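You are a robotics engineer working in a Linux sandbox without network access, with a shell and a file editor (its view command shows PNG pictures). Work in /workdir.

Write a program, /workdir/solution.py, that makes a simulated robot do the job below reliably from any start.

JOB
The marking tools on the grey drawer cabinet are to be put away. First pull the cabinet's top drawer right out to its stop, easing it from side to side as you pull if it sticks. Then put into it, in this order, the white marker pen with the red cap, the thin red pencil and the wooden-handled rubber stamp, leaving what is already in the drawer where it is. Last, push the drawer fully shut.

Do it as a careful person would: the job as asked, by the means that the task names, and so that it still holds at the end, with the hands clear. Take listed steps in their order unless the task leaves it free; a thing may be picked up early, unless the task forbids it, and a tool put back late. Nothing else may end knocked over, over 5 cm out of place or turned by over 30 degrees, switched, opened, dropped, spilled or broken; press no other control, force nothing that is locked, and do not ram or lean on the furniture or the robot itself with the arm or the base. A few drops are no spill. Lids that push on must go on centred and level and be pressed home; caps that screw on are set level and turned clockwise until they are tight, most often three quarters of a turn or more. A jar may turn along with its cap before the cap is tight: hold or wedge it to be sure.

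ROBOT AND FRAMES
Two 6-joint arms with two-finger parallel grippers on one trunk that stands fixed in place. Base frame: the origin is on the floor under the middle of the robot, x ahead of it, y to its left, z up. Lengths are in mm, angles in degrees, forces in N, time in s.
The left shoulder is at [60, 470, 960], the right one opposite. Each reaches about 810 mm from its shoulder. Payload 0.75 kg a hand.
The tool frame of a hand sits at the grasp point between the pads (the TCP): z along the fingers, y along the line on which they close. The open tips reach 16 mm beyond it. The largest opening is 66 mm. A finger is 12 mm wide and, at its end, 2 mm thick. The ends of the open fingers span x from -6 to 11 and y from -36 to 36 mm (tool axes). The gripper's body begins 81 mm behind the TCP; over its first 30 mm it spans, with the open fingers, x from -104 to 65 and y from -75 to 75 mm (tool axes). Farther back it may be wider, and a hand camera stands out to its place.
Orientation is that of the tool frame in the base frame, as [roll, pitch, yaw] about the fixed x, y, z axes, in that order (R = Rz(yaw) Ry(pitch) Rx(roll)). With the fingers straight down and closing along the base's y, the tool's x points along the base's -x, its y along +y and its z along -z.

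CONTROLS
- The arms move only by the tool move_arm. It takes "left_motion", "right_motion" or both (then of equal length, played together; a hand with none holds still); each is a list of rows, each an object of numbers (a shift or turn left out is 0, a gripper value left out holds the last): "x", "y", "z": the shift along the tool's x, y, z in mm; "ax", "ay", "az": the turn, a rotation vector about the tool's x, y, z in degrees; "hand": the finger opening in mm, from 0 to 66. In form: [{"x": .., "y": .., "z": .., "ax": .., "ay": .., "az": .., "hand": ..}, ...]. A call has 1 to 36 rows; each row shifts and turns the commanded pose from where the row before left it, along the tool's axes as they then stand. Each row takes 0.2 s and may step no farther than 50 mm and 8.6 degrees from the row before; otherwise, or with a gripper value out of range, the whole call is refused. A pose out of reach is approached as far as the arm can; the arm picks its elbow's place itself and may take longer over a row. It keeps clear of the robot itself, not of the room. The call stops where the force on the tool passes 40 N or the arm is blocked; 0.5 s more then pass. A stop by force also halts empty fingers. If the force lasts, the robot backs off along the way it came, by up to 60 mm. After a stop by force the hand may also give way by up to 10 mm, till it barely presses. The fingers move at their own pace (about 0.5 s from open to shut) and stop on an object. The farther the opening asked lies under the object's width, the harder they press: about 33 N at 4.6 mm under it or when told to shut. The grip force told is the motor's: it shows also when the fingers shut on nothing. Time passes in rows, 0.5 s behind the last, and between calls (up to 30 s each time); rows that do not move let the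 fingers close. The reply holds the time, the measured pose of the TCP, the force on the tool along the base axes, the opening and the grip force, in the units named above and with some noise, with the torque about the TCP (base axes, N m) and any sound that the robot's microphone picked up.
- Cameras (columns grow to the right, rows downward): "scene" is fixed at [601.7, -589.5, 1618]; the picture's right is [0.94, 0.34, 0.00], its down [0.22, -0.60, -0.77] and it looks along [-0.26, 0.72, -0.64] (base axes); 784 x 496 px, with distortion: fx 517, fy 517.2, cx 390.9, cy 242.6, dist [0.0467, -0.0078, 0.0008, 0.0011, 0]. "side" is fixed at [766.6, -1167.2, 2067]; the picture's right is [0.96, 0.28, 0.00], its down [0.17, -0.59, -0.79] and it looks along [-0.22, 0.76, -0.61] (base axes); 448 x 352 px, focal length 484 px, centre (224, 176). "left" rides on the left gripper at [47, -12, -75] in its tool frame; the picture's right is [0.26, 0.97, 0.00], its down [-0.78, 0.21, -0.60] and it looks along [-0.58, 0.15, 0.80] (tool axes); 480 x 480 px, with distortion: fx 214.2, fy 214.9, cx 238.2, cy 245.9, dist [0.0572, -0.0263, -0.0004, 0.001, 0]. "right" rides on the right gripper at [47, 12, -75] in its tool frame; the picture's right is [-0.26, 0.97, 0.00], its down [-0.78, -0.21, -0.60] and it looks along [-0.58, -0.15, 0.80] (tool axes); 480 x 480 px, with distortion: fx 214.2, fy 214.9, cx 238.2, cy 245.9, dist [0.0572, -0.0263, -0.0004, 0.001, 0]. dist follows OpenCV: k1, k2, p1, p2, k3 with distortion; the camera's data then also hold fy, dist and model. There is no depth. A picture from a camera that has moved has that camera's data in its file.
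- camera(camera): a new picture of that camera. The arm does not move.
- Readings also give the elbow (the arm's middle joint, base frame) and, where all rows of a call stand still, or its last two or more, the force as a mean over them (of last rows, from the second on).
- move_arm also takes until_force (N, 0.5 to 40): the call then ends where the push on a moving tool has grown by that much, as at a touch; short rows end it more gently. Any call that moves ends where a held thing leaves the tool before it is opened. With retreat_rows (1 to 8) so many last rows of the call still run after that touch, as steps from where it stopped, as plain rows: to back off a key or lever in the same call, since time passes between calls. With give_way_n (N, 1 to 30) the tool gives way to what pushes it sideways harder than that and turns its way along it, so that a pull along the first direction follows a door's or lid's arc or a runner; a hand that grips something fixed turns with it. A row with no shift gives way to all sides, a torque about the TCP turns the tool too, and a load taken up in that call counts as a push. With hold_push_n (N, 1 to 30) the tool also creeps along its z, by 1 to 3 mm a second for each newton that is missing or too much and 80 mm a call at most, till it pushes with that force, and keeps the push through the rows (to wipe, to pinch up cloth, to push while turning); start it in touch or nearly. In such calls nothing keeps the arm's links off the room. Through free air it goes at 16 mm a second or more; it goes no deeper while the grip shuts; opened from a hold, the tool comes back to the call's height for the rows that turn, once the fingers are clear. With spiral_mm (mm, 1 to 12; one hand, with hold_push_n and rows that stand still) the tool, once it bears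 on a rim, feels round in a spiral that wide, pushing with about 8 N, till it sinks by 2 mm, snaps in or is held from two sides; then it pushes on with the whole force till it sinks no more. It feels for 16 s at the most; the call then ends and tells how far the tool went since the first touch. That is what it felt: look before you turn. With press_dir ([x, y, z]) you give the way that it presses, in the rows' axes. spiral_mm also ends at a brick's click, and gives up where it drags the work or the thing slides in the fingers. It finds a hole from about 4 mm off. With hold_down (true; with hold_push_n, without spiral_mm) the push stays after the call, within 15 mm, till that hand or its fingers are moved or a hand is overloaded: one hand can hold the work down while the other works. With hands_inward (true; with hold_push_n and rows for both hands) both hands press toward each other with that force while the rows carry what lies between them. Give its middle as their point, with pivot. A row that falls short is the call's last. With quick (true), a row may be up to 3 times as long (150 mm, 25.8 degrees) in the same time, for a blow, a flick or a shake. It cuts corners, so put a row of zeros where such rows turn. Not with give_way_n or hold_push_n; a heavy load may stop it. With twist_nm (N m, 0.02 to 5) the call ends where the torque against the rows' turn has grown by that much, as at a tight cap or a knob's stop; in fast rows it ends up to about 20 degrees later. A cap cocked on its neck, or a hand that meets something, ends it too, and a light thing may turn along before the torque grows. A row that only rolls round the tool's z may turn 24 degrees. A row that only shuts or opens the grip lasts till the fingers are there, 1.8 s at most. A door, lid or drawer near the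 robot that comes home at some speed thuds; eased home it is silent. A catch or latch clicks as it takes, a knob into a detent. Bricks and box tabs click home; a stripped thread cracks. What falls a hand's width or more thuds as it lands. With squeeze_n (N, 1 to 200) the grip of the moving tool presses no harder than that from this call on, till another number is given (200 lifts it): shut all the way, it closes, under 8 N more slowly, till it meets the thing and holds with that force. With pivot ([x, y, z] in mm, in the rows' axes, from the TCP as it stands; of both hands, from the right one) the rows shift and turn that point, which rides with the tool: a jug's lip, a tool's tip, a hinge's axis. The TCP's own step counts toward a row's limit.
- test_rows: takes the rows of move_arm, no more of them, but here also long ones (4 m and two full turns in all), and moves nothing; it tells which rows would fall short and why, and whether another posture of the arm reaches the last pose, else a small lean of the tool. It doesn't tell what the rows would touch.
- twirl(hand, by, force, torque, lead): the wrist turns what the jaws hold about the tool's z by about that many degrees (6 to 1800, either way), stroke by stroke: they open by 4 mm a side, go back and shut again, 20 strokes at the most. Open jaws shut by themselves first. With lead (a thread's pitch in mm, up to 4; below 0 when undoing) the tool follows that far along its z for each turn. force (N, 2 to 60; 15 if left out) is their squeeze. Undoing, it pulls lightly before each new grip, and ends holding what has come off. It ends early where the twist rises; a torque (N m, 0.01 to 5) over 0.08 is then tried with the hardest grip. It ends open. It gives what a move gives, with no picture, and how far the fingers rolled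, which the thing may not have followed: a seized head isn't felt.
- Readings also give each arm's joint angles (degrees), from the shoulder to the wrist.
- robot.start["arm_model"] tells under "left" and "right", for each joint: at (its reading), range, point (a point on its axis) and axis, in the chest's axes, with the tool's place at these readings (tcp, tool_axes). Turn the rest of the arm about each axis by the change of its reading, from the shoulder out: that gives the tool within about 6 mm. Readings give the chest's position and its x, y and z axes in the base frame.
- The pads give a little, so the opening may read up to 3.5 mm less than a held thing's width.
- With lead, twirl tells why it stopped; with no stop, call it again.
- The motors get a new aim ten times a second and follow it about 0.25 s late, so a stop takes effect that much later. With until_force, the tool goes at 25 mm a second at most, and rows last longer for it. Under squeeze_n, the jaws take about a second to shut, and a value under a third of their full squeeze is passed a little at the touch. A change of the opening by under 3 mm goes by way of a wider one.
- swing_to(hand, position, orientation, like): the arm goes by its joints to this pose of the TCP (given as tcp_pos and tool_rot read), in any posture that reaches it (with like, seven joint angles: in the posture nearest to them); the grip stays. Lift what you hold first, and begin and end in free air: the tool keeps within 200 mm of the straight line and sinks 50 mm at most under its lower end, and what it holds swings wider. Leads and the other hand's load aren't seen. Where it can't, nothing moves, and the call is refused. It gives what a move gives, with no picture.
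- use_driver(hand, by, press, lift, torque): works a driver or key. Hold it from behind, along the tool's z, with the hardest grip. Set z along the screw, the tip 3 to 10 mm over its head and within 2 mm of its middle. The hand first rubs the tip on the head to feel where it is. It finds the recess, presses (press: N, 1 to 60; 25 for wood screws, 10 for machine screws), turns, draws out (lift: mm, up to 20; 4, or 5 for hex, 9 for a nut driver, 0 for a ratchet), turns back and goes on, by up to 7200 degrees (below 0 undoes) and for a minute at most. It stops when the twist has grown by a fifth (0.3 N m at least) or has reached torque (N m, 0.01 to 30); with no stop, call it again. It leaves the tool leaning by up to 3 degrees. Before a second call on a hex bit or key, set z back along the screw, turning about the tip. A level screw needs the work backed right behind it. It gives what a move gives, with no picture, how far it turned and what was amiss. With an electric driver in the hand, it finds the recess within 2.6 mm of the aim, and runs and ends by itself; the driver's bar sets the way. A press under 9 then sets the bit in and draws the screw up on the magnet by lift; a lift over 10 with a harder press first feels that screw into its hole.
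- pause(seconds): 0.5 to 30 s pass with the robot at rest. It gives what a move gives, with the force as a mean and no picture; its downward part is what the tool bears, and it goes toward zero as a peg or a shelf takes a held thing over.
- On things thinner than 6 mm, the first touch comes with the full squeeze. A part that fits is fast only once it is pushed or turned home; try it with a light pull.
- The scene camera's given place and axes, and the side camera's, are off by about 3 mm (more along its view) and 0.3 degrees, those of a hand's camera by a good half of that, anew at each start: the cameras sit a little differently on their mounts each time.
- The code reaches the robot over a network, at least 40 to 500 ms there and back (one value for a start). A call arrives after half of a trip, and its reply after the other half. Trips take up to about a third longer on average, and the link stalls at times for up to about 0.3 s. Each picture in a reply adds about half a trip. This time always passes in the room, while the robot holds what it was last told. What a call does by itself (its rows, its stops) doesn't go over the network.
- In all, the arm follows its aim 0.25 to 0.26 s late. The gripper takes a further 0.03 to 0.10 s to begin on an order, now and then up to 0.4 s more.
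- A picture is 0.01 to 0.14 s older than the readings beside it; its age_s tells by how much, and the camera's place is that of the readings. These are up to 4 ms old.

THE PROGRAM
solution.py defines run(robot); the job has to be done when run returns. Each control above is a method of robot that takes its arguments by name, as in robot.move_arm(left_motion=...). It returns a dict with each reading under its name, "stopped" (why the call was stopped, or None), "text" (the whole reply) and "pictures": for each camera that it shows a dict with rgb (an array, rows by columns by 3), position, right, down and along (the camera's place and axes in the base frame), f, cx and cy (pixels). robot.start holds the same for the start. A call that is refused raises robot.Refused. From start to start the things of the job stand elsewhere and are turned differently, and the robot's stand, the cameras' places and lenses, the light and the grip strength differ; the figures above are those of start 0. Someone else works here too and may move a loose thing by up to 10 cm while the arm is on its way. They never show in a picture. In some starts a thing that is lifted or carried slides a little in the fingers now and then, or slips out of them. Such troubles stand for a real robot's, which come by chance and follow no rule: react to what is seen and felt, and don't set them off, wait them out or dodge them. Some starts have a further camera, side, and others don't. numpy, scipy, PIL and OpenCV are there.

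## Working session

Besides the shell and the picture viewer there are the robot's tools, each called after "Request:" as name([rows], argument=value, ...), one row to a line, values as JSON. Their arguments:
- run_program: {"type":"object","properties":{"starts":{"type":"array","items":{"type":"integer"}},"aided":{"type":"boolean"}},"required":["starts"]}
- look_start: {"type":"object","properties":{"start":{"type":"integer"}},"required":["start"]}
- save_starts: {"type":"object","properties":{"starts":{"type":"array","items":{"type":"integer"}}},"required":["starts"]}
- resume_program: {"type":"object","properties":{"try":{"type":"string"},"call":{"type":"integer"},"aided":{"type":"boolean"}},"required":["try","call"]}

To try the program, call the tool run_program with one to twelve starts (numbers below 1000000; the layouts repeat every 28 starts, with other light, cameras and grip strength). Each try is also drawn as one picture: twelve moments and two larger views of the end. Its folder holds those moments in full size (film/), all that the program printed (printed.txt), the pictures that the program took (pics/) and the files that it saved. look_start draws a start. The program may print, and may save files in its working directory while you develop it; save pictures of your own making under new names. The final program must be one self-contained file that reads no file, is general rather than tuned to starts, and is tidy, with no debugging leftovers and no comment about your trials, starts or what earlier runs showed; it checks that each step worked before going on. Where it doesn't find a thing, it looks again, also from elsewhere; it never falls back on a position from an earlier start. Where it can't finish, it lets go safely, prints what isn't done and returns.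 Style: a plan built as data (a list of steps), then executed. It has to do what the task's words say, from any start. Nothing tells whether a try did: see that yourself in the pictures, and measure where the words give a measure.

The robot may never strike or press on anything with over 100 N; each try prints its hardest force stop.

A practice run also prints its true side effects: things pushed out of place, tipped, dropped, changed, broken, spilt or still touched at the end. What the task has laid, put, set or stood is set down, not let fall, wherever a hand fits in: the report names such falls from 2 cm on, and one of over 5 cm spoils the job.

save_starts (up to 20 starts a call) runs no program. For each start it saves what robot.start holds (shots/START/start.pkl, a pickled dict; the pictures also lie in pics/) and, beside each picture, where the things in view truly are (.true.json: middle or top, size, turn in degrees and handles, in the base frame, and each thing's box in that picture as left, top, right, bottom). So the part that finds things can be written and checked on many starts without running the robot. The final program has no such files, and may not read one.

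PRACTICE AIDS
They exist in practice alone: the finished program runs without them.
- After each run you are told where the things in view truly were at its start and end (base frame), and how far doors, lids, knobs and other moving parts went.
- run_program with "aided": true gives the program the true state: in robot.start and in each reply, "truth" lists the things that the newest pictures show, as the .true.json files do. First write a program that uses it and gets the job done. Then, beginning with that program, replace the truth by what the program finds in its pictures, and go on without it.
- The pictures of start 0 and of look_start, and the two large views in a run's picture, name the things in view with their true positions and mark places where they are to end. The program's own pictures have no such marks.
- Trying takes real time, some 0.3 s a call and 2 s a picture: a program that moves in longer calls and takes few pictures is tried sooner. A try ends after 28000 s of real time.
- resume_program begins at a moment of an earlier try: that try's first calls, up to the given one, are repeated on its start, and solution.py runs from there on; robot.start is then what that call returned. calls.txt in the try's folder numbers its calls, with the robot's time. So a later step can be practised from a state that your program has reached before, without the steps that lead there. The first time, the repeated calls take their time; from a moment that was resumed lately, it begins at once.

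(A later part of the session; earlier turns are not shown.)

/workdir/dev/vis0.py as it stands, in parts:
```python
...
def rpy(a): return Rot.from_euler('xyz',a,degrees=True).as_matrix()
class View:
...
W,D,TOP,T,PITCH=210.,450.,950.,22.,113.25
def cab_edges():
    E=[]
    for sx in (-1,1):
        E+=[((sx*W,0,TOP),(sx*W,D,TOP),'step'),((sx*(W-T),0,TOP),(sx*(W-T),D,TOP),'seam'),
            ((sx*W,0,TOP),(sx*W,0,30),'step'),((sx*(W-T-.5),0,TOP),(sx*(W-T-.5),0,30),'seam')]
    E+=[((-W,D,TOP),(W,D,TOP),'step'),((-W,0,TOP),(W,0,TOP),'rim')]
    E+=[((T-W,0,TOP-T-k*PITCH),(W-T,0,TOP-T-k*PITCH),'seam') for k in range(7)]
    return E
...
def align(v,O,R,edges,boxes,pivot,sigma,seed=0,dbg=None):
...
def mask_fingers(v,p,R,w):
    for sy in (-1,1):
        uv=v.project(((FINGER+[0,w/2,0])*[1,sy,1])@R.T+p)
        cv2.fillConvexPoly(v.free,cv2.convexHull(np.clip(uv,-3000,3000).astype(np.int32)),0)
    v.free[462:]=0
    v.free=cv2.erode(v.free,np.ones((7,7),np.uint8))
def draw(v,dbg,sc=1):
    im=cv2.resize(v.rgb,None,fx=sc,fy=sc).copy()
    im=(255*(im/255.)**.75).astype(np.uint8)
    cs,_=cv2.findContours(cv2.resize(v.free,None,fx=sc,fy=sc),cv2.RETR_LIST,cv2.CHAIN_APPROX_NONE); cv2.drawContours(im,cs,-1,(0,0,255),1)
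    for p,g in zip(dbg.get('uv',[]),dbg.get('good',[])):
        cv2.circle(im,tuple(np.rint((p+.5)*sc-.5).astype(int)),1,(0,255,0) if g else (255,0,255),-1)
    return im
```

```bash
cd /workdir; cat > dev/kin0.py <<'E'
import numpy as np
from scipy.spatial.transform import Rotation as Rot
UP=np.array([0.,0.,1.])
def unit(v):
    v=np.asarray(v,float); return v/np.linalg.norm(v,axis=-1,keepdims=True)
def rotv(v): return Rot.from_rotvec(np.asarray(v,float),degrees=True).as_matrix()
def dot(a,b): return (a*b).sum(-1)
def frame(z,y):
    z=unit(z); y=unit(y-dot(y,z)[...,None]*z); return np.stack([np.cross(y,z),y,z],-1)
SHOULDER={'left':np.array([60,470,960.]),'right':np.array([60,-470,960.])}
UPPER,FORE,WRIST=305.9,300.,199.8
def forearm_axes(yaw,el):
    f=np.stack([np.cos(yaw)*np.cos(el),np.sin(yaw)*np.cos(el),np.sin(el)],-1); a=np.stack([-np.sin(yaw),np.cos(yaw),0*yaw],-1)
    return f,a,np.cross(a,f)
def joints(side,p,R):
    d=p-WRIST*R[...,2]-SHOULDER[side]; yaw=np.arctan2(d[...,1],d[...,0]); span=np.linalg.norm(d,axis=-1)
    rise=np.arcsin(d[...,2]/span)+np.arccos(np.clip((UPPER**2+span**2-FORE**2)/(2*UPPER*span),-1,1))
    bend=np.arccos(np.clip((span**2-UPPER**2-FORE**2)/(2*UPPER*FORE),-1,1))
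    f,a,n=forearm_axes(yaw,rise-bend); z,y=R[...,2],R[...,1]
    pitch=np.arccos(np.clip(dot(z,f),-1,1)); roll=np.arctan2(-dot(z,a),dot(z,n))
    hinge=a*np.cos(roll)[...,None]+n*np.sin(roll)[...,None]
    spin=np.arctan2(dot(np.cross(hinge,y),z),dot(hinge,y))
    return np.degrees(np.stack([yaw,rise,bend,roll,pitch,spin],-1))
def forward(side,q):
    yaw,rise,bend,roll,pitch,spin=np.moveaxis(np.radians(q),-1,0); c=lambda x:np.cos(x)[...,None]; s=lambda x:np.sin(x)[...,None]
    elbow=SHOULDER[side]+UPPER*forearm_axes(yaw,rise)[0]
    f,a,n=forearm_axes(yaw,rise-bend); wrist=elbow+FORE*f
    hinge=a*c(roll)+n*s(roll); z=f*c(pitch)+np.cross(hinge,f)*s(pitch); y=hinge*c(spin)+np.cross(z,hinge)*s(spin)
    return wrist+WRIST*z,np.stack([np.cross(y,z),y,z],-1),elbow,wrist
LO=np.array([-120,12,33,-160,14,-165.]); HI=np.array([120,150,150,160,121,165.])
def slack(q): return np.minimum(q-LO,HI-q).min(-1)
def shell(lo,hi,step=14):
    ax=[np.linspace(a,b,int(np.ceil((b-a)/step))+1) for a,b in zip(lo,hi)]
    g=np.stack(np.meshgrid(*ax),-1).reshape(-1,3)
    return g[((g==lo)|(g==hi)).sum(1)>=2]
def finger_points(w):
    P=[]
    for back in (0,7,14,22,30,39,48,58,68,78,88):
        half=6+min(back,68)*.33 if back<75 else 21
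        for y in (back*.07,min(2+back*.43,26)):
            P+=[(x*half,sy*(w/2+y),16-back) for x in (-1,0,1) for sy in(-1,1)]
    return np.array(P)
BODY=np.vstack([shell((-20,-75,-104),(25,75,-76)),shell((30,-24,-90),(63,24,-63)),shell((-106,-28,-138),(-30,28,-88),20),shell((-30,-32,-225),(30,32,-104),25)])
class Box:
    def __init__(s,lo,hi,O=np.zeros(3),R=np.eye(3)):
        lo,hi=np.array(lo,float),np.array(hi,float); s.mid=O+R@(lo+hi)/2; s.half=(hi-lo)/2; s.R=R
    def distance(s,P):
        d=abs((P-s.mid)@s.R)-s.half
        return np.linalg.norm(np.maximum(d,0),axis=-1)+np.minimum(d.max(-1),0)
def placed(P,p,R): return p[...,None,:]+P@np.swapaxes(R,-1,-2)
def clearance(P,boxes): return np.min([b.distance(P).min(-1) for b in boxes],0)
def arm_clearance(side,q,boxes):
    p,R,e,w=forward(side,q); t=np.linspace(0,1,9)[:,None]
    P=np.concatenate([SHOULDER[side]+(e-SHOULDER[side])[...,None,:]*t[3:],e[...,None,:]+(w-e)[...,None,:]*t],-2)
    return clearance(P,boxes)-40
E
cat > dev/t4.py <<'E'
import sys; sys.path.insert(0,'dev')
from kin0 import *
np.set_printoptions(precision=0,suppress=True,linewidth=200)
def world(O,R,s,tall):
    B=[Box((-210,0,0),(210,450,950),O,R),Box((-188,-s,816),(188,0,929),O,R),Box((-2000,455,0),(2000,600,3000),O,R),Box((-250,-640,780),(200,640,835))]
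    if tall: B.append(Box((-225,-15,900),(225,450,950+tall),O,R))
    return B
def bow(X): return -41.5*(1-(abs(X)/56)**3.2)**(1/2.2)
for name,Hx,Hy,yaw in (('450',450,146,0),('500',500,146,0),('550',550,146,0),('600',600,146,0),('17',462,740,45)):
    R0=rotv([0,0,yaw]); O=np.array([Hx,Hy,0])+41.5*R0[:,1]
    C=[(X,t,l,sk,f) for X in (-25,0) for t in range(-10,91,10) for l in range(-60,61,10) for sk in (0,) for f in (1,-1)]
    Rs=[];Ps=[]
    for X,t,l,sk,f in C:
        ang=np.degrees(np.arctan((bow(X+1)-bow(X-1))/2))
        M=R0@rotv([0,0,ang+sk])@rotv([t,0,0]); Rs.append(frame(M@[np.sin(np.radians(l)),0,-np.cos(np.radians(l))],M@[0,f,0.])); Ps.append(O+R0@[X,bow(X),874])
    Rs=np.array(Rs);Ps=np.array(Ps); S=np.arange(0,380,10.)
    for side in ('left','right'):
        ok=[]
        for s in S:
            p=Ps-R0[:,1]*s; q=joints(side,p,Rs); B=world(O,R0,s,80)
            g=slack(q)>0
            i=np.where(g)[0]
            if len(i): g[i]&=(clearance(placed(BODY,p[i],Rs[i]),B)>8)&(clearance(placed(finger_points(26),p[i],Rs[i]),B)>6)&(arm_clearance(side,q[i],B)>10)
            ok.append(g)
        ok=np.array(ok)
        for X0 in (0,-25):
            sel=np.array([c[0]==X0 for c in C])
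            if side=='left':
                run=np.cumprod(ok,0).sum(0)*sel
            else: run=np.cumprod(ok[::-1],0).sum(0)*sel
            o=np.argsort(-run)[:4]
            print(name,side,[(C[i][:3],C[i][4],int(S[run[i]-1] if side=='left' else S[-run[i]]) if run[i] else None) for i in o])
E
python3 dev/t4.py
```

```text
450 left [((-25, -10, -60), 1, None), ((-25, -10, -60), -1, None), ((-25, -10, -50), 1, None), ((-25, -10, -50), -1, None)]
450 left [((-25, -10, -60), 1, None), ((-25, -10, -60), -1, None), ((-25, -10, -50), 1, None), ((-25, -10, -50), -1, None)]
450 right [((0, 90, 10), 1, 0), ((0, 90, 10), -1, 0), ((0, 90, 20), 1, 0), ((0, 90, 20), -1, 0)]
450 right [((-25, 90, 0), -1, 0), ((-25, 90, 0), 1, 0), ((-25, 90, 10), -1, 0), ((-25, 90, 10), 1, 0)]
500 left [((-25, -10, -60), 1, None), ((-25, -10, -60), -1, None), ((-25, -10, -50), 1, None), ((-25, -10, -50), -1, None)]
500 left [((-25, -10, -60), 1, None), ((-25, -10, -60), -1, None), ((-25, -10, -50), 1, None), ((-25, -10, -50), -1, None)]
500 right [((0, 70, 20), 1, 0), ((0, 70, 20), -1, 0), ((0, 80, 20), -1, 0), ((0, 80, 30), -1, 0)]
500 right [((-25, 90, 10), 1, 0), ((-25, 90, 10), -1, 0), ((-25, 80, 0), -1, 0), ((-25, 60, 10), 1, 0)]
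550 left [((-25, -10, -60), 1, None), ((-25, -10, -60), -1, None), ((-25, -10, -50), 1, None), ((-25, -10, -50), -1, None)]
550 left [((-25, -10, -60), 1, None), ((-25, -10, -60), -1, None), ((-25, -10, -50), 1, None), ((-25, -10, -50), -1, None)]
550 right [((0, 80, 30), 1, 30), ((0, 80, 30), -1, 30), ((0, 80, 20), -1, 40), ((0, 80, 20), 1, 40)]
550 right [((-25, 80, 20), 1, 10), ((-25, 80, 20), -1, 10), ((-25, 80, 10), 1, 20), ((-25, 80, 10), -1, 20)]
600 left [((-25, -10, -60), 1, None), ((-25, -10, -60), -1, None), ((-25, -10, -50), 1, None), ((-25, -10, -50), -1, None)]
600 left [((-25, -10, -60), 1, None), ((-25, -10, -60), -1, None), ((-25, -10, -50), 1, None), ((-25, -10, -50), -1, None)]
600 right [((0, 70, 30), 1, 80), ((0, 70, 30), -1, 80), ((0, 80, 30), -1, 80), ((0, 80, 30), 1, 80)]
600 right [((-25, 80, 20), 1, 50), ((-25, 80, 20), -1, 50), ((-25, 70, 20), -1, 70), ((-25, 70, 20), 1, 70)]
17 left [((0, 70, 60), 1, 300), ((0, 60, 50), 1, 270), ((0, 70, 50), 1, 260), ((0, 50, 40), -1, 250)]
17 left [((-25, 80, 40), 1, 270), ((-25, 60, 30), 1, 260), ((-25, 90, 40), 1, 250), ((-25, 70, 30), 1, 250)]
17 right [((-25, -10, -60), 1, None), ((-25, -10, -60), -1, None), ((-25, -10, -50), 1, None), ((-25, -10, -50), -1, None)]
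17 right [((-25, -10, -60), 1, None), ((-25, -10, -60), -1, None), ((-25, -10, -50), 1, None), ((-25, -10, -50), -1, None)]
```

```bash
cd /workdir; python3 - <<'E'
s=open('dev/vis0.py').read()
s=s.replace("TOP-T-k*PITCH","TOP-T+1-k*PITCH").replace("113.25","113.1")
open('dev/vis0.py','w').write(s)
s=open('dev/geo1.py').read().replace("-44*o","-41.5*o")
open('dev/geo1.py','w').write(s)
E
cat > dev/bot0.py <<'E'
import pickle
np.set_printoptions(precision=1, suppress=True, linewidth=200)
def things(rep): return {x['name']:x for x in rep['truth']}
def bow(X): return -41.5*(1-(abs(X)/56)**3.2)**(1/2.2)
def drawer_edges(s):
    E=[e for e in cab_edges()]
    return E
class Hand:
    def __init__(s,bot,side):
        s.bot,s.side=bot,side; s.aim=s.read(); s.dp=np.zeros(3); s.dR=np.eye(3)
        v=View(bot.r.start['pictures'][side]) if side in bot.r.start['pictures'] else View(bot.r.camera(camera=side)['pictures'][side])
        p,R=s.read(); s.mount=(R.T@(v.pos-p),R.T@v.axes)
    def get(s,k): return s.bot.last[s.side+'_'+k]
    def read(s): return np.array(s.get('tcp_pos'),float),rpy(s.get('tool_rot'))
    def pose(s):
        p,R=s.read(); return p+s.dp,s.dR@R
    def play(s,poses,hand=None,tag='',**kw):
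        for i in range(0,len(poses),36):
            rows=[]; p0,R0=s.aim
            for p,R in poses[i:i+36]:
                row=dict(zip(('x','y','z','ax','ay','az'),map(float,[*(R0.T@(p-p0)),*Rot.from_matrix(R0.T@R).as_rotvec(degrees=True)])))
                if hand is not None: row['hand']=float(hand)
                rows.append(row); p0,R0=p,R
            l=s.bot.last=s.bot.r.move_arm(**{s.side+'_motion':rows},**kw); s.bot.log.append((tag,l)); s.aim=(p0,R0)
            short='out of reach' in l['text']
            tr=[t['now'] for t in l.get('truth',[]) if t['name'].startswith('top ')]
            extra=[x for x in l['text'].split('\n') if not x.startswith(('left_','right_','chest','time_s')) and 'joints allow' not in x]
            print(tag,'t',l['time_s'],s.pose()[0],'lag',s.aim[0]-s.read()[0],'F',s.get('contact_force'),'w',s.get('gripper_width'),s.get('grip_force'),'dr',tr,extra)
            if l['stopped'] or short:
                s.aim=s.read(); return False
        return True
    def line(s,p,R,step=40,**kw):
        p,R=np.asarray(p,float)-s.dp,s.dR.T@R; p0,R0=s.aim
        rv=Rot.from_matrix(R0.T@R).as_rotvec(degrees=True)
        n=int(max(1,np.ceil(np.linalg.norm(p-p0)/step),np.ceil(np.linalg.norm(rv)/7)))
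        return s.play([(p0+(p-p0)*t,R0@rotv(rv*t)) for t in np.arange(1,n+1)/n],**kw)
    def swing(s,p,R,**kw):
        q0,q1=joints(s.side,*s.aim),joints(s.side,np.asarray(p,float)-s.dp,s.dR.T@R)
        print('swing',q0,q1)
        for n in range(1,100):
            P,Rs,_,_=forward(s.side,q0+(q1-q0)*np.linspace(0,1,n+1)[:,None])
            if np.linalg.norm(np.diff(P,axis=0),axis=1).max()<40 and np.degrees(Rot.from_matrix(np.swapaxes(Rs[:-1],1,2)@Rs[1:]).magnitude()).max()<7: break
        return s.play(list(zip(P[1:],Rs[1:])),**kw)
    def look(s,tag=''):
        rep=s.bot.r.camera(camera=s.side); s.bot.log.append((tag,{**s.bot.last,**rep})); s.truth=rep.get('truth')
        v=View(rep['pictures'][s.side]); R=v.axes@s.mount[1].T; v.tool=(v.pos-R@s.mount[0],R)
        mask_fingers(v,*v.tool,s.get('gripper_width')); return v
    def fix(s,O,R,edges,boxes,sigma=(4,4,4,2.8,2.8,2.8),tag='fix'):
        v=s.look(tag); dbg={}; r=align(v,O,R,edges,boxes,v.tool[0],sigma,dbg=dbg)
        print(tag,r)
        if r: s.dp,s.dR=r[0][:3],rotv(r[0][3:])
        cv2.imwrite(f'fit{len(s.bot.log):03d}.png',draw(v,dbg)[...,::-1]); return v
class Bot:
    def __init__(s,robot):
        s.r=robot; s.last=robot.start; s.log=[]; s.left=Hand(s,'left'); s.right=Hand(s,'right')
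    def cam(s,c,tag=''):
        rep=s.r.camera(camera=c); s.log.append((tag,{**s.last,**rep})); return rep
    def dump(s): pickle.dump(s.log,open('log.pkl','wb'))
def true_cab(rep):
    T=things(rep)['top decal cabinet drawer']; o=unit(T['axis']); H=np.array(T['handles'][0])
    return np.array([H[0],H[1],0])-(41.5+T['now'])*o,np.column_stack([np.cross(-o,UP),-o,UP])
E
cat > dev/e3.py <<'E'
def run(robot):
    b=Bot(robot)
    try:
        O,C=true_cab(robot.start); box=[((-W,0,0),(W,D,TOP))]
        h=b.right; M=C@rotv([75,0,0]); l=np.radians(15)
        R=frame(M@[np.sin(l),0,-np.cos(l)],M@[0,1,0.]); H=O+C@[0,-41.5,874]
        h.swing(H-R[:,2]*150,R,hand=40,tag='pre'); h.fix(O,C,cab_edges(),box)
        h.line(H-R[:,2]*50,R,tag='near'); h.fix(O,C,cab_edges(),box)
        h.line(H+R[:,2]*3,R,step=15,tag='at'); h.fix(O,C,cab_edges(),box)
        h.play([h.aim]*3,hand=0,tag='shut'); h.look(); b.cam('scene')
        for s in range(10,400,15):
            ok=h.line(H-C[:,1]*s,R,step=5,tag=f'pull{s}')
            if not ok: break
        h.look(); r=b.cam('scene'); print(r['truth'])
    finally:
        b.dump()
E
cat dev/kin0.py dev/vis0.py dev/bot0.py dev/e3.py > solution.py
cat > dev/rep.sh <<'E'
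#!/bin/bash
d=$(ls -d /workdir/runs/* | tail -1); echo $d; cat $d/printed.txt | cut -c1-${1:-220}
E
chmod +x dev/rep.sh
```

```text
(no output)
```

Request:
run_program(starts=[4], aided=true)

```text
start 4: the program crashed; ended at 27 s after 22 calls; force stops 0; side effects: cabinet drawer8 is still touched; picture: runs/005_start4/film.png
truly, at the start (base frame, mm): top decal cabinet drawer middle [450.0, 317.0, 855.0], slid to 0.0 (shut 0.0, open 365.0); marker pen middle [467.0, 416.0, 959.0], turned 130.0 degrees; pencil middle [389.0, 535.0, 954.0], turned -149.0 degrees; rubber stamp middle [301.0, 280.0, 988.0], turned 124.0 degrees; tape dispenser middle [616.0, 500.0, 986.0], turned -90.0 degrees; measuring jug middle [260.0, -760.0, 952.0], turned -130.0 degrees; kettle lid middle [475.0, -777.0, 1095.0], turned to -0.0 degrees (shut 0.0, open 82.0); kettle switch middle [366.0, -792.0, 918.0], turned to 0.0 degrees (shut 0.0, open 14.0); kettle middle [465.0, -803.0, 994.0], turned -110.0 degrees; second decal cabinet drawer middle [450.0, 317.0, 742.0], slid to 0.0 (shut 0.0, open 365.0); kettle base middle [476.0, -773.0, 891.0], turned -110.0 degrees
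truly, at the end (base frame, mm): top decal cabinet drawer middle [450.0, 127.0, 855.0], slid to 190.6 (shut 0.0, open 365.0); marker pen middle [467.0, 416.0, 959.0], turned 130.0 degrees; top decal cabinet drawer inside top [450.0, 211.0, 828.0], turned 0.0 degrees; pencil middle [389.0, 535.0, 954.0], turned -149.0 degrees; rubber stamp middle [301.0, 280.0, 988.0], turned 124.0 degrees; large rubber squeegee middle [374.0, 137.0, 831.0], turned -70.0 degrees; magnifying glass middle [530.0, 181.0, 837.0], turned -90.0 degrees; tape dispenser middle [616.0, 500.0, 986.0], turned -90.0 degrees; second decal cabinet drawer middle [450.0, 317.0, 742.0], slid to 0.0 (shut 0.0, open 365.0); third decal cabinet drawer middle [450.0, 317.0, 628.0], slid to 0.0 (shut 0.0, open 365.0)
truly, parts that move: top decal cabinet drawer slides from 0 (shut) to 365 (open) mm: 0 at the start, 0 to 190.6 on the way, 190.6 at the end; kettle lid turns from 0 (shut) to 82 (open) degrees: -0 at the start, -0 to -0 on the way, -0 at the end; kettle switch turns from 0 (shut) to 14 (open) degrees: 0 at the start, 0 to 0 on the way, 0 at the end; second decal cabinet drawer slides from 0 (shut) to 365 (open) mm: 0 at the start, 0 to 0 on the way, 0 at the end; third decal cabinet drawer slides from 0 (shut) to 365 (open) mm: 0 at the start, 0 to 0 on the way, 0 at the end; fourth decal cabinet drawer slides from 0 (shut) to 365 (open) mm: 0 at the start, 0 to 0 on the way, 0 at the end
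ray([-3.3,  2.6, -4. , -2.6, -1. ,  1.4]), array([3.3, 0.9, 0.7, 0.2, 0.2, 0.3]), np.int64(192), 284)
near t 7.9 [436.4  94.5 881.9] lag [0.7 4.8 4.6] F [-9.1, -12.2, 5.6] w 40.1 0.0 dr [0.0] []
fix (array([-2.4, -0.5, -6.1, -2. , -1. ,  1.3]), array([3.5, 0.5, 0.6, 0.3, 0.3, 0.4]), np.int64(103), 217)
at t 9.5 [452.9 144.9 867.7] lag [-2.1  3.9  5.6] F [-11.9, -17.8, 6.2] w 40.1 0.0 dr [0.0] []
fix (array([-1.2,  1.5, -4.5, -2.5, -1. ,  0.7]), array([3.5, 0.6, 1.2, 1. , 0.3, 0.3]), np.int64(87), 161)
shut t 11.2 [454.7 149.5 874.6] lag [-2.7  1.3  0.3] F [-7.6, -14.4, 9.0] w 8.0 22.1 dr [-0.0] []
pull10 t 12.6 [454.9 137.3 875.1] lag [-4.9 -1.3 -1.1] F [15.5, 22.8, 1.5] w 8.0 21.4 dr [11.6] []
pull25 t 13.8 [455.3 121.9 875.5] lag [-5.3 -0.9 -1.5] F [15.9, 18.6, 1.2] w 8.0 22.2 dr [26.9] []
pull40 t 14.9 [455.5 106.3 875.4] lag [-5.5 -0.3 -1.4] F [15.0, 18.3, 0.7] w 8.0 21.7 dr [42.3] []
pull55 t 16.1 [455.3  91.8 875.7] lag [-5.3 -0.8 -1.7] F [14.8, 18.7, 1.8] w 8.0 22.2 dr [56.8] []
pull70 t 17.3 [455.6  77.4 875.9] lag [-5.6 -1.4 -1.9] F [13.3, 16.7, 1.6] w 8.0 22.0 dr [71.2] []
pull85 t 18.5 [455.7  62.3 875.8] lag [-5.7 -1.3 -1.8] F [13.8, 16.4, 2.1] w 8.0 22.0 dr [86.0] []
pull100 t 19.7 [455.8  46.8 876.1] lag [-5.8 -0.8 -2.1] F [15.1, 16.1, 1.3] w 8.0 22.2 dr [101.6] []
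pull115 t 21.0 [455.7  32.4 875.9] lag [-5.7 -1.4 -1.9] F [13.8, 14.2, 1.6] w 8.0 22.3 dr [115.8] []
pull130 t 22.2 [455.8  18.3 876. ] lag [-5.8 -2.3 -2. ] F [14.0, 15.3, 0.1] w 8.0 22.0 dr [130.0] []
pull145 t 23.4 [455.8   2.5 876. ] lag [-5.8 -1.5 -2. ] F [14.5, 14.5, 0.1] w 8.0 21.9 dr [145.7] []
pull160 t 24.6 [456.  -11.4 876. ] lag [-6.  -2.6 -2. ] F [14.2, 14.2, 0.6] w 8.0 21.9 dr [159.7] []
pull175 t 26.0 [455.8 -26.5 876.2] lag [-5.8 -2.5 -2.2] F [15.2, 14.0, 0.1] w 8.0 22.2 dr [174.7] []
Traceback (most recent call last):
  File "solution.py", line 260, in run
    ok=h.line(H-C[:,1]*s,R,step=5,tag=f'pull{s}')
  File "solution.py", line 223, in line
    return s.play([(p0+(p-p0)*t,R0@rotv(rv*t)) for t in np.arange(1,n+1)/n],**kw)
           ~~~~~~^^^^^^^^^^^^^^^^^^^^^^^^^^^^^^^^^^^^^^^^^^^^^^^^^^^^^^^^^^^^^^^^
  File "solution.py", line 213, in play
    tr=[t['now'] for t in l.get('truth',[]) if t['name'].startswith('top ')]
        ~^^^^^^^
KeyError: 'now'
```

```bash
cd /workdir; sed -i "s/if t\['name'\].startswith('top ')\]/if t['name']=='top decal cabinet drawer']/" dev/bot0.py
python3 - <<'E'
s=open('/workdir/dev/e3.py').read()
s=s.replace("        h=b.right; M","        b.left.swing([250,400,1180],frame(-UP,np.array([0,1.,0])))\n        h=b.right; M").replace("l=np.radians(15)","l=np.radians(15 if O[0]<480 else 24)").replace("range(10,400,15)","range(10,410,25)").replace("r=b.cam('scene'); print(r['truth'])","r=b.cam('scene'); print([t for t in r['truth'] if 'kettle' not in t['name']])")
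open('/workdir/dev/e3.py','w').write(s)
E
cat dev/kin0.py dev/vis0.py dev/bot0.py dev/e3.py > solution.py
```

```text
(no output)
```

Request:
run_program(starts=[4,3], aided=true)

```text
start 4: the program ran to its end; ended at 39 s after 28 calls; force stops 1, the hardest at 40 N; side effects: cabinet drawer8 is still touched; picture: runs/006_start4/film.png
truly, at the start (base frame, mm): top decal cabinet drawer middle [450.0, 317.0, 855.0], slid to 0.0 (shut 0.0, open 365.0); marker pen middle [467.0, 416.0, 959.0], turned 130.0 degrees; pencil middle [389.0, 535.0, 954.0], turned -149.0 degrees; rubber stamp middle [301.0, 280.0, 988.0], turned 124.0 degrees; tape dispenser middle [616.0, 500.0, 986.0], turned -90.0 degrees; measuring jug middle [260.0, -760.0, 952.0], turned -130.0 degrees; kettle lid middle [475.0, -777.0, 1095.0], turned to -0.0 degrees (shut 0.0, open 82.0); kettle switch middle [366.0, -792.0, 918.0], turned to 0.0 degrees (shut 0.0, open 14.0); kettle middle [465.0, -803.0, 994.0], turned -110.0 degrees; second decal cabinet drawer middle [450.0, 317.0, 742.0], slid to 0.0 (shut 0.0, open 365.0); kettle base middle [476.0, -773.0, 891.0], turned -110.0 degrees
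truly, at the end (base frame, mm): top decal cabinet drawer middle [450.0, -48.0, 855.0], slid to 364.9 (shut 0.0, open 365.0); marker pen middle [467.0, 416.0, 959.0], turned 130.0 degrees; top decal cabinet drawer inside top [450.0, 37.0, 828.0], turned 0.0 degrees; pencil middle [389.0, 535.0, 954.0], turned -149.0 degrees; rubber stamp middle [301.0, 280.0, 988.0], turned 124.0 degrees; large rubber squeegee middle [374.0, -37.0, 831.0], turned -70.0 degrees; magnifying glass middle [530.0, 7.0, 837.0], turned -90.0 degrees; tape dispenser middle [616.0, 500.0, 986.0], turned -90.0 degrees
truly, parts that move: top decal cabinet drawer slides from 0 (shut) to 365 (open) mm: 0 at the start, 0 to 365 on the way, 364.9 at the end; kettle lid turns from 0 (shut) to 82 (open) degrees: -0 at the start, -0 to -0 on the way, -0 at the end; kettle switch turns from 0 (shut) to 14 (open) degrees: 0 at the start, 0 to 0 on the way, 0 at the end; second decal cabinet drawer slides from 0 (shut) to 365 (open) mm: 0 at the start, 0 to 0 on the way, 0 at the end; third decal cabinet drawer slides from 0 (shut) to 365 (open) mm: 0 at the start, 0 to 0 on the way, 0 at the end; fourth decal cabinet drawer slides from 0 (shut) to 365 (open) mm: 0 at the start, 0 to 0 on the way, 0 at the end
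 lag [-5.1 -1.5 -1.6] F [14.0, 14.1, -0.1] w 8.2 21.6 dr [134.9] []
pull160 t 23.8 [454.9 -12.  875.8] lag [-4.9 -2.  -1.8] F [14.3, 13.5, 0.5] w 8.2 22.1 dr [159.3] []
pull185 t 25.3 [454.9 -36.5 875.7] lag [-4.9 -2.5 -1.7] F [14.2, 12.9, -0.8] w 8.2 22.0 dr [183.7] []
pull210 t 26.9 [454.9 -62.  875.9] lag [-4.9 -2.  -1.9] F [14.5, 13.3, 0.9] w 8.2 21.9 dr [209.2] []
pull235 t 28.5 [454.8 -86.  876.1] lag [-4.8 -3.  -2.1] F [14.8, 12.5, 0.4] w 8.2 22.1 dr [233.2] []
pull260 t 30.1 [ 454.5 -111.3  876. ] lag [-4.5 -2.7 -2. ] F [15.1, 10.6, 0.3] w 8.2 22.0 dr [258.6] []
pull285 t 31.8 [ 454.6 -136.6  876.1] lag [-4.6 -2.4 -2.1] F [14.4, 9.8, -0.5] w 8.2 22.0 dr [283.8] []
pull310 t 33.4 [ 454.3 -161.1  876. ] lag [-4.3 -2.9 -2. ] F [14.2, 9.7, 0.5] w 8.2 21.6 dr [308.5] []
pull335 t 35.0 [ 454.2 -186.   876. ] lag [-4.2 -3.  -2. ] F [15.8, 8.0, 0.6] w 8.2 21.9 dr [333.3] []
pull360 t 36.6 [ 453.9 -209.6  876.1] lag [-3.9 -4.4 -2.1] F [14.2, 9.2, 0.4] w 8.2 21.3 dr [357.0] []
pull385 t 38.3 [ 451.4 -220.   876.8] lag [ -1.4 -19.   -2.8] F [-3.6, -3.5, 1.5] w 8.7 22.0 dr [365.0] ['stops so far: 1, the hardest at 40 N', 'stopped in row 5 (right hand): the force on the tool passed its limit at 40 N (the readings are from after the stop); the commanded pose is now the measured one']
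[{'name': 'top decal cabinet drawer', 'centre': [450.0, -48.0, 855.0], 'handles': [[450.0, -219.0, 874.0]], 'moves': 'slides', 'axis': [0.0, -1.0, 0.0], 'now': 364.9, 'shut_open': [0.0, 365.0]}, {'name': 'marker pen', 'centre': [467.0, 416.0, 959.0], 'size': [135.0, 20.0, 18.0], 'yaw': 130.0, 'tilt': 0, 'foot_top_z': [950.0, 968.0]}, {'name': 'top decal cabinet drawer inside', 'top': [450.0, 37.0, 828.0], 'size': [340.0, 392.0], 'yaw': 0.0}, {'name': 'pencil', 'centre': [389.0, 535.0, 954.0], 'size': [172.0, 8.0, 8.0], 'yaw': -149.0, 'tilt': 0, 'foot_top_z': [950.0, 958.0]}, {'name': 'rubber stamp', 'centre': [301.0, 280.0, 988.0], 'size': [60.0, 30.0, 77.0], 'yaw': 124.0, 'tilt': 0, 'foot_top_z': [950.0, 1027.0]}, {'name': 'large rubber squeegee', 'centre': [374.0, -37.0, 831.0], 'size': [57.0, 94.0, 5.0], 'yaw': -70.0, 'tilt': 0, 'foot_top_z': [828.0, 833.0]}, {'name': 'magnifying glass', 'centre': [530.0, 7.0, 837.0], 'size': [190.0, 83.0, 18.0], 'yaw': -90.0, 'tilt': 0, 'foot_top_z': [828.0, 846.0], 'handles': [[530.0, 55.0, 837.0]]}, {'name': 'tape dispenser', 'centre': [616.0, 500.0, 986.0], 'size': [150.0, 58.0, 72.0], 'yaw': -90.0, 'tilt': 0, 'foot_top_z': [950.0, 1022.0]}]

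start 3: the program ran to its end; ended at 40 s after 28 calls; force stops 1, the hardest at 48 N; side effects: cabinet drawer8 is still touched; picture: runs/006_start3/film.png
truly, at the start (base frame, mm): top decal cabinet drawer middle [500.0, 317.0, 855.0], slid to 0.0 (shut 0.0, open 365.0); marker pen middle [498.0, 274.0, 959.0], turned -170.0 degrees; pencil middle [390.0, 568.0, 954.0], turned 65.0 degrees; rubber stamp middle [331.0, 412.0, 988.0], turned -139.0 degrees; measuring jug middle [310.0, -760.0, 952.0], turned -130.0 degrees; kettle lid middle [525.0, -777.0, 1095.0], turned to -0.0 degrees (shut 0.0, open 82.0); kettle switch middle [416.0, -792.0, 918.0], turned to 0.0 degrees (shut 0.0, open 14.0); kettle middle [515.0, -803.0, 994.0], turned -110.0 degrees
truly, at the end (base frame, mm): top decal cabinet drawer middle [500.0, -48.0, 855.0], slid to 365.0 (shut 0.0, open 365.0); marker pen middle [498.0, 274.0, 959.0], turned -170.0 degrees; top decal cabinet drawer inside top [500.0, 37.0, 828.0], turned 0.0 degrees; pencil middle [390.0, 568.0, 954.0], turned 65.0 degrees; rubber stamp middle [331.0, 412.0, 988.0], turned -139.0 degrees; large rubber squeegee middle [424.0, -37.0, 831.0], turned -70.0 degrees; magnifying glass middle [580.0, 7.0, 837.0], turned -90.0 degrees
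truly, parts that move: top decal cabinet drawer slides from 0 (shut) to 365 (open) mm: 0 at the start, 0 to 365 on the way, 365 at the end; kettle lid turns from 0 (shut) to 82 (open) degrees: -0 at the start, -0 to -0 on the way, -0 at the end; kettle switch turns from 0 (shut) to 14 (open) degrees: 0 at the start, 0 to 0 on the way, 0 at the end; second decal cabinet drawer slides from 0 (shut) to 365 (open) mm: 0 at the start, 0 to 0 on the way, 0 at the end; third decal cabinet drawer slides from 0 (shut) to 365 (open) mm: 0 at the start, 0 to 0 on the way, 0 at the end; fourth decal cabinet drawer slides from 0 (shut) to 365 (open) mm: 0 at the start, 0 to 0 on the way, 0 at the end
[84.4] []
pull110 t 21.7 [507.8  35.  875.8] lag [-7.8  1.  -1.8] F [16.4, 15.4, -0.5] w 8.2 32.6 dr [109.8] []
pull135 t 23.3 [507.8  10.1 876.1] lag [-7.8  0.9 -2.1] F [16.3, 14.7, 0.4] w 8.2 33.0 dr [134.8] []
pull160 t 24.9 [507.8 -14.8 876.2] lag [-7.8  0.8 -2.2] F [15.7, 14.9, 1.4] w 8.3 32.5 dr [159.4] []
pull185 t 26.5 [507.7 -41.  876.2] lag [-7.7  2.  -2.2] F [16.7, 13.6, -1.3] w 8.2 33.3 dr [185.7] []
pull210 t 28.1 [507.5 -65.3 876.2] lag [-7.5  1.3 -2.2] F [17.5, 11.9, -0.4] w 8.2 33.0 dr [209.8] []
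pull235 t 29.7 [507.6 -91.1 876.5] lag [-7.6  2.1 -2.5] F [18.0, 11.3, -0.8] w 8.2 33.2 dr [235.7] []
pull260 t 31.3 [ 507.4 -114.3  876.6] lag [-7.4  0.3 -2.6] F [16.5, 11.3, 0.0] w 8.2 33.5 dr [259.1] []
pull285 t 33.1 [ 507.  -139.3  876.6] lag [-7.   0.3 -2.6] F [17.9, 9.4, 0.2] w 8.2 32.6 dr [284.1] []
pull310 t 34.7 [ 507.  -163.9  876.8] lag [-7.  -0.1 -2.8] F [16.5, 9.5, 0.3] w 8.2 32.5 dr [308.5] []
pull335 t 36.3 [ 506.9 -188.6  876.8] lag [-6.9 -0.4 -2.8] F [16.5, 9.5, 0.8] w 8.2 32.6 dr [333.5] []
pull360 t 37.9 [ 506.7 -214.4  876.8] lag [-6.7  0.4 -2.8] F [19.2, 7.0, -0.9] w 8.2 32.9 dr [359.0] []
pull385 t 39.5 [ 506.6 -220.   876.7] lag [ -6.6 -19.   -2.7] F [2.6, 2.7, -0.1] w 8.2 32.8 dr [365.0] ['stops so far: 1, the hardest at 48 N', 'stopped in row 5 (right hand): the force on the tool passed its limit at 48 N (the readings are from after the stop); the commanded pose is now the measured one']
[{'name': 'top decal cabinet drawer', 'centre': [500.0, -48.0, 855.0], 'handles': [[500.0, -219.0, 874.0]], 'moves': 'slides', 'axis': [0.0, -1.0, 0.0], 'now': 365.0, 'shut_open': [0.0, 365.0]}, {'name': 'marker pen', 'centre': [498.0, 274.0, 959.0], 'size': [135.0, 20.0, 18.0], 'yaw': -170.0, 'tilt': 0, 'foot_top_z': [950.0, 968.0]}, {'name': 'top decal cabinet drawer inside', 'top': [500.0, 37.0, 828.0], 'size': [340.0, 392.0], 'yaw': 0.0}, {'name': 'pencil', 'centre': [390.0, 568.0, 954.0], 'size': [172.0, 8.0, 8.0], 'yaw': 65.0, 'tilt': 0, 'foot_top_z': [950.0, 958.0]}, {'name': 'rubber stamp', 'centre': [331.0, 412.0, 988.0], 'size': [60.0, 30.0, 77.0], 'yaw': -139.0, 'tilt': 0, 'foot_top_z': [950.0, 1027.0]}, {'name': 'large rubber squeegee', 'centre': [424.0, -37.0, 831.0], 'size': [57.0, 94.0, 5.0], 'yaw': -70.0, 'tilt': 0, 'foot_top_z': [828.0, 833.0]},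 {'name': 'magnifying glass', 'centre': [580.0, 7.0, 837.0], 'size': [190.0, 83.0, 18.0], 'yaw': -90.0, 'tilt': 0, 'foot_top_z': [828.0, 846.0], 'handles': [[580.0, 55.0, 837.0]]}]
```

```bash
cd /workdir; cat > dev/v2.py <<'E'
import pickle,cv2,numpy as np,glob
L=pickle.load(open('runs/006_start4/log.pkl','rb'))
S=[r['pictures']['scene']['rgb'] for t,r in L if 'scene' in r['pictures']]
f=sorted(glob.glob('runs/006_start4/fit*.png'))
a=np.hstack([cv2.imread(x) for x in f])
b=np.hstack([cv2.resize(S[1][136:496,304:784],(720,540)),cv2.resize(S[0][136:496,304:784],(720,540))])[...,::-1]
cv2.imwrite('dev/a.png',np.vstack([a,b]))
E
python3 dev/v2.py; head -12 runs/006_start3/printed.txt | cut -c1-200
```

```text
swing [-35.6  94.   76.6  -0.1 107.8 -35.6] [-20.2 103.5  79.4  -0.  114.1 -20.2]
 t 1.3 [ 254.3  396.2 1178.9] lag [-4.3  3.8  1.1] F [8.5, -4.1, 8.7] w 66.0 0.0 dr [0.0] []
swing [ -0.1  98.   79.5  -0.1 108.9   0.2] [  45.9   44.1   90.1 -147.    36.3  -73.4]
pre t 8.1 [442.8  13.4 912.8] lag [-3.8  0.2 -3.3] F [2.1, 0.0, 4.0] w 40.0 0.1 dr [0.0] []
fix (array([-2.6,  0.4, -6.3, -3. , -1.2,  1.3]), array([3.3, 0.8, 0.7, 0.2, 0.2, 0.3]), np.int64(192), 286)
near t 9.9 [482.5  96.5 880.7] lag [-2.8  5.4  5.1] F [-11.7, -13.9, 5.6] w 40.0 0.1 dr [0.0] []
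fix (array([-1.8,  0.1, -6.1, -3.2, -1.2,  1.4]), array([3.4, 0.4, 0.4, 0.2, 0.3, 0.4]), np.int64(112), 231)
at t 11.8 [504.9 144.2 866.7] lag [-3.7  4.5  6.6] F [-9.2, -17.0, 8.6] w 40.0 0.1 dr [0.0] []
fix (array([-0.4, -0.4, -4.7, -3.4, -1.7,  0.3]), array([3.4, 0.3, 0.4, 0.3, 0.3, 0.3]), np.int64(88), 169)
shut t 13.7 [506.9 145.8 874.4] lag [-4.3  2.4  0.3] F [-3.2, -8.2, 7.0] w 8.3 33.0 dr [0.2] []
pull10 t 15.1 [507.  135.2 874.8] lag [-7.   0.8 -0.8] F [16.1, 22.0, -0.2] w 8.3 32.9 dr [10.4] []
pull35 t 16.7 [507.4 109.3 875.2] lag [-7.4  1.7 -1.2] F [17.3, 18.5, 0.8] w 8.3 32.7 dr [36.0] []
```

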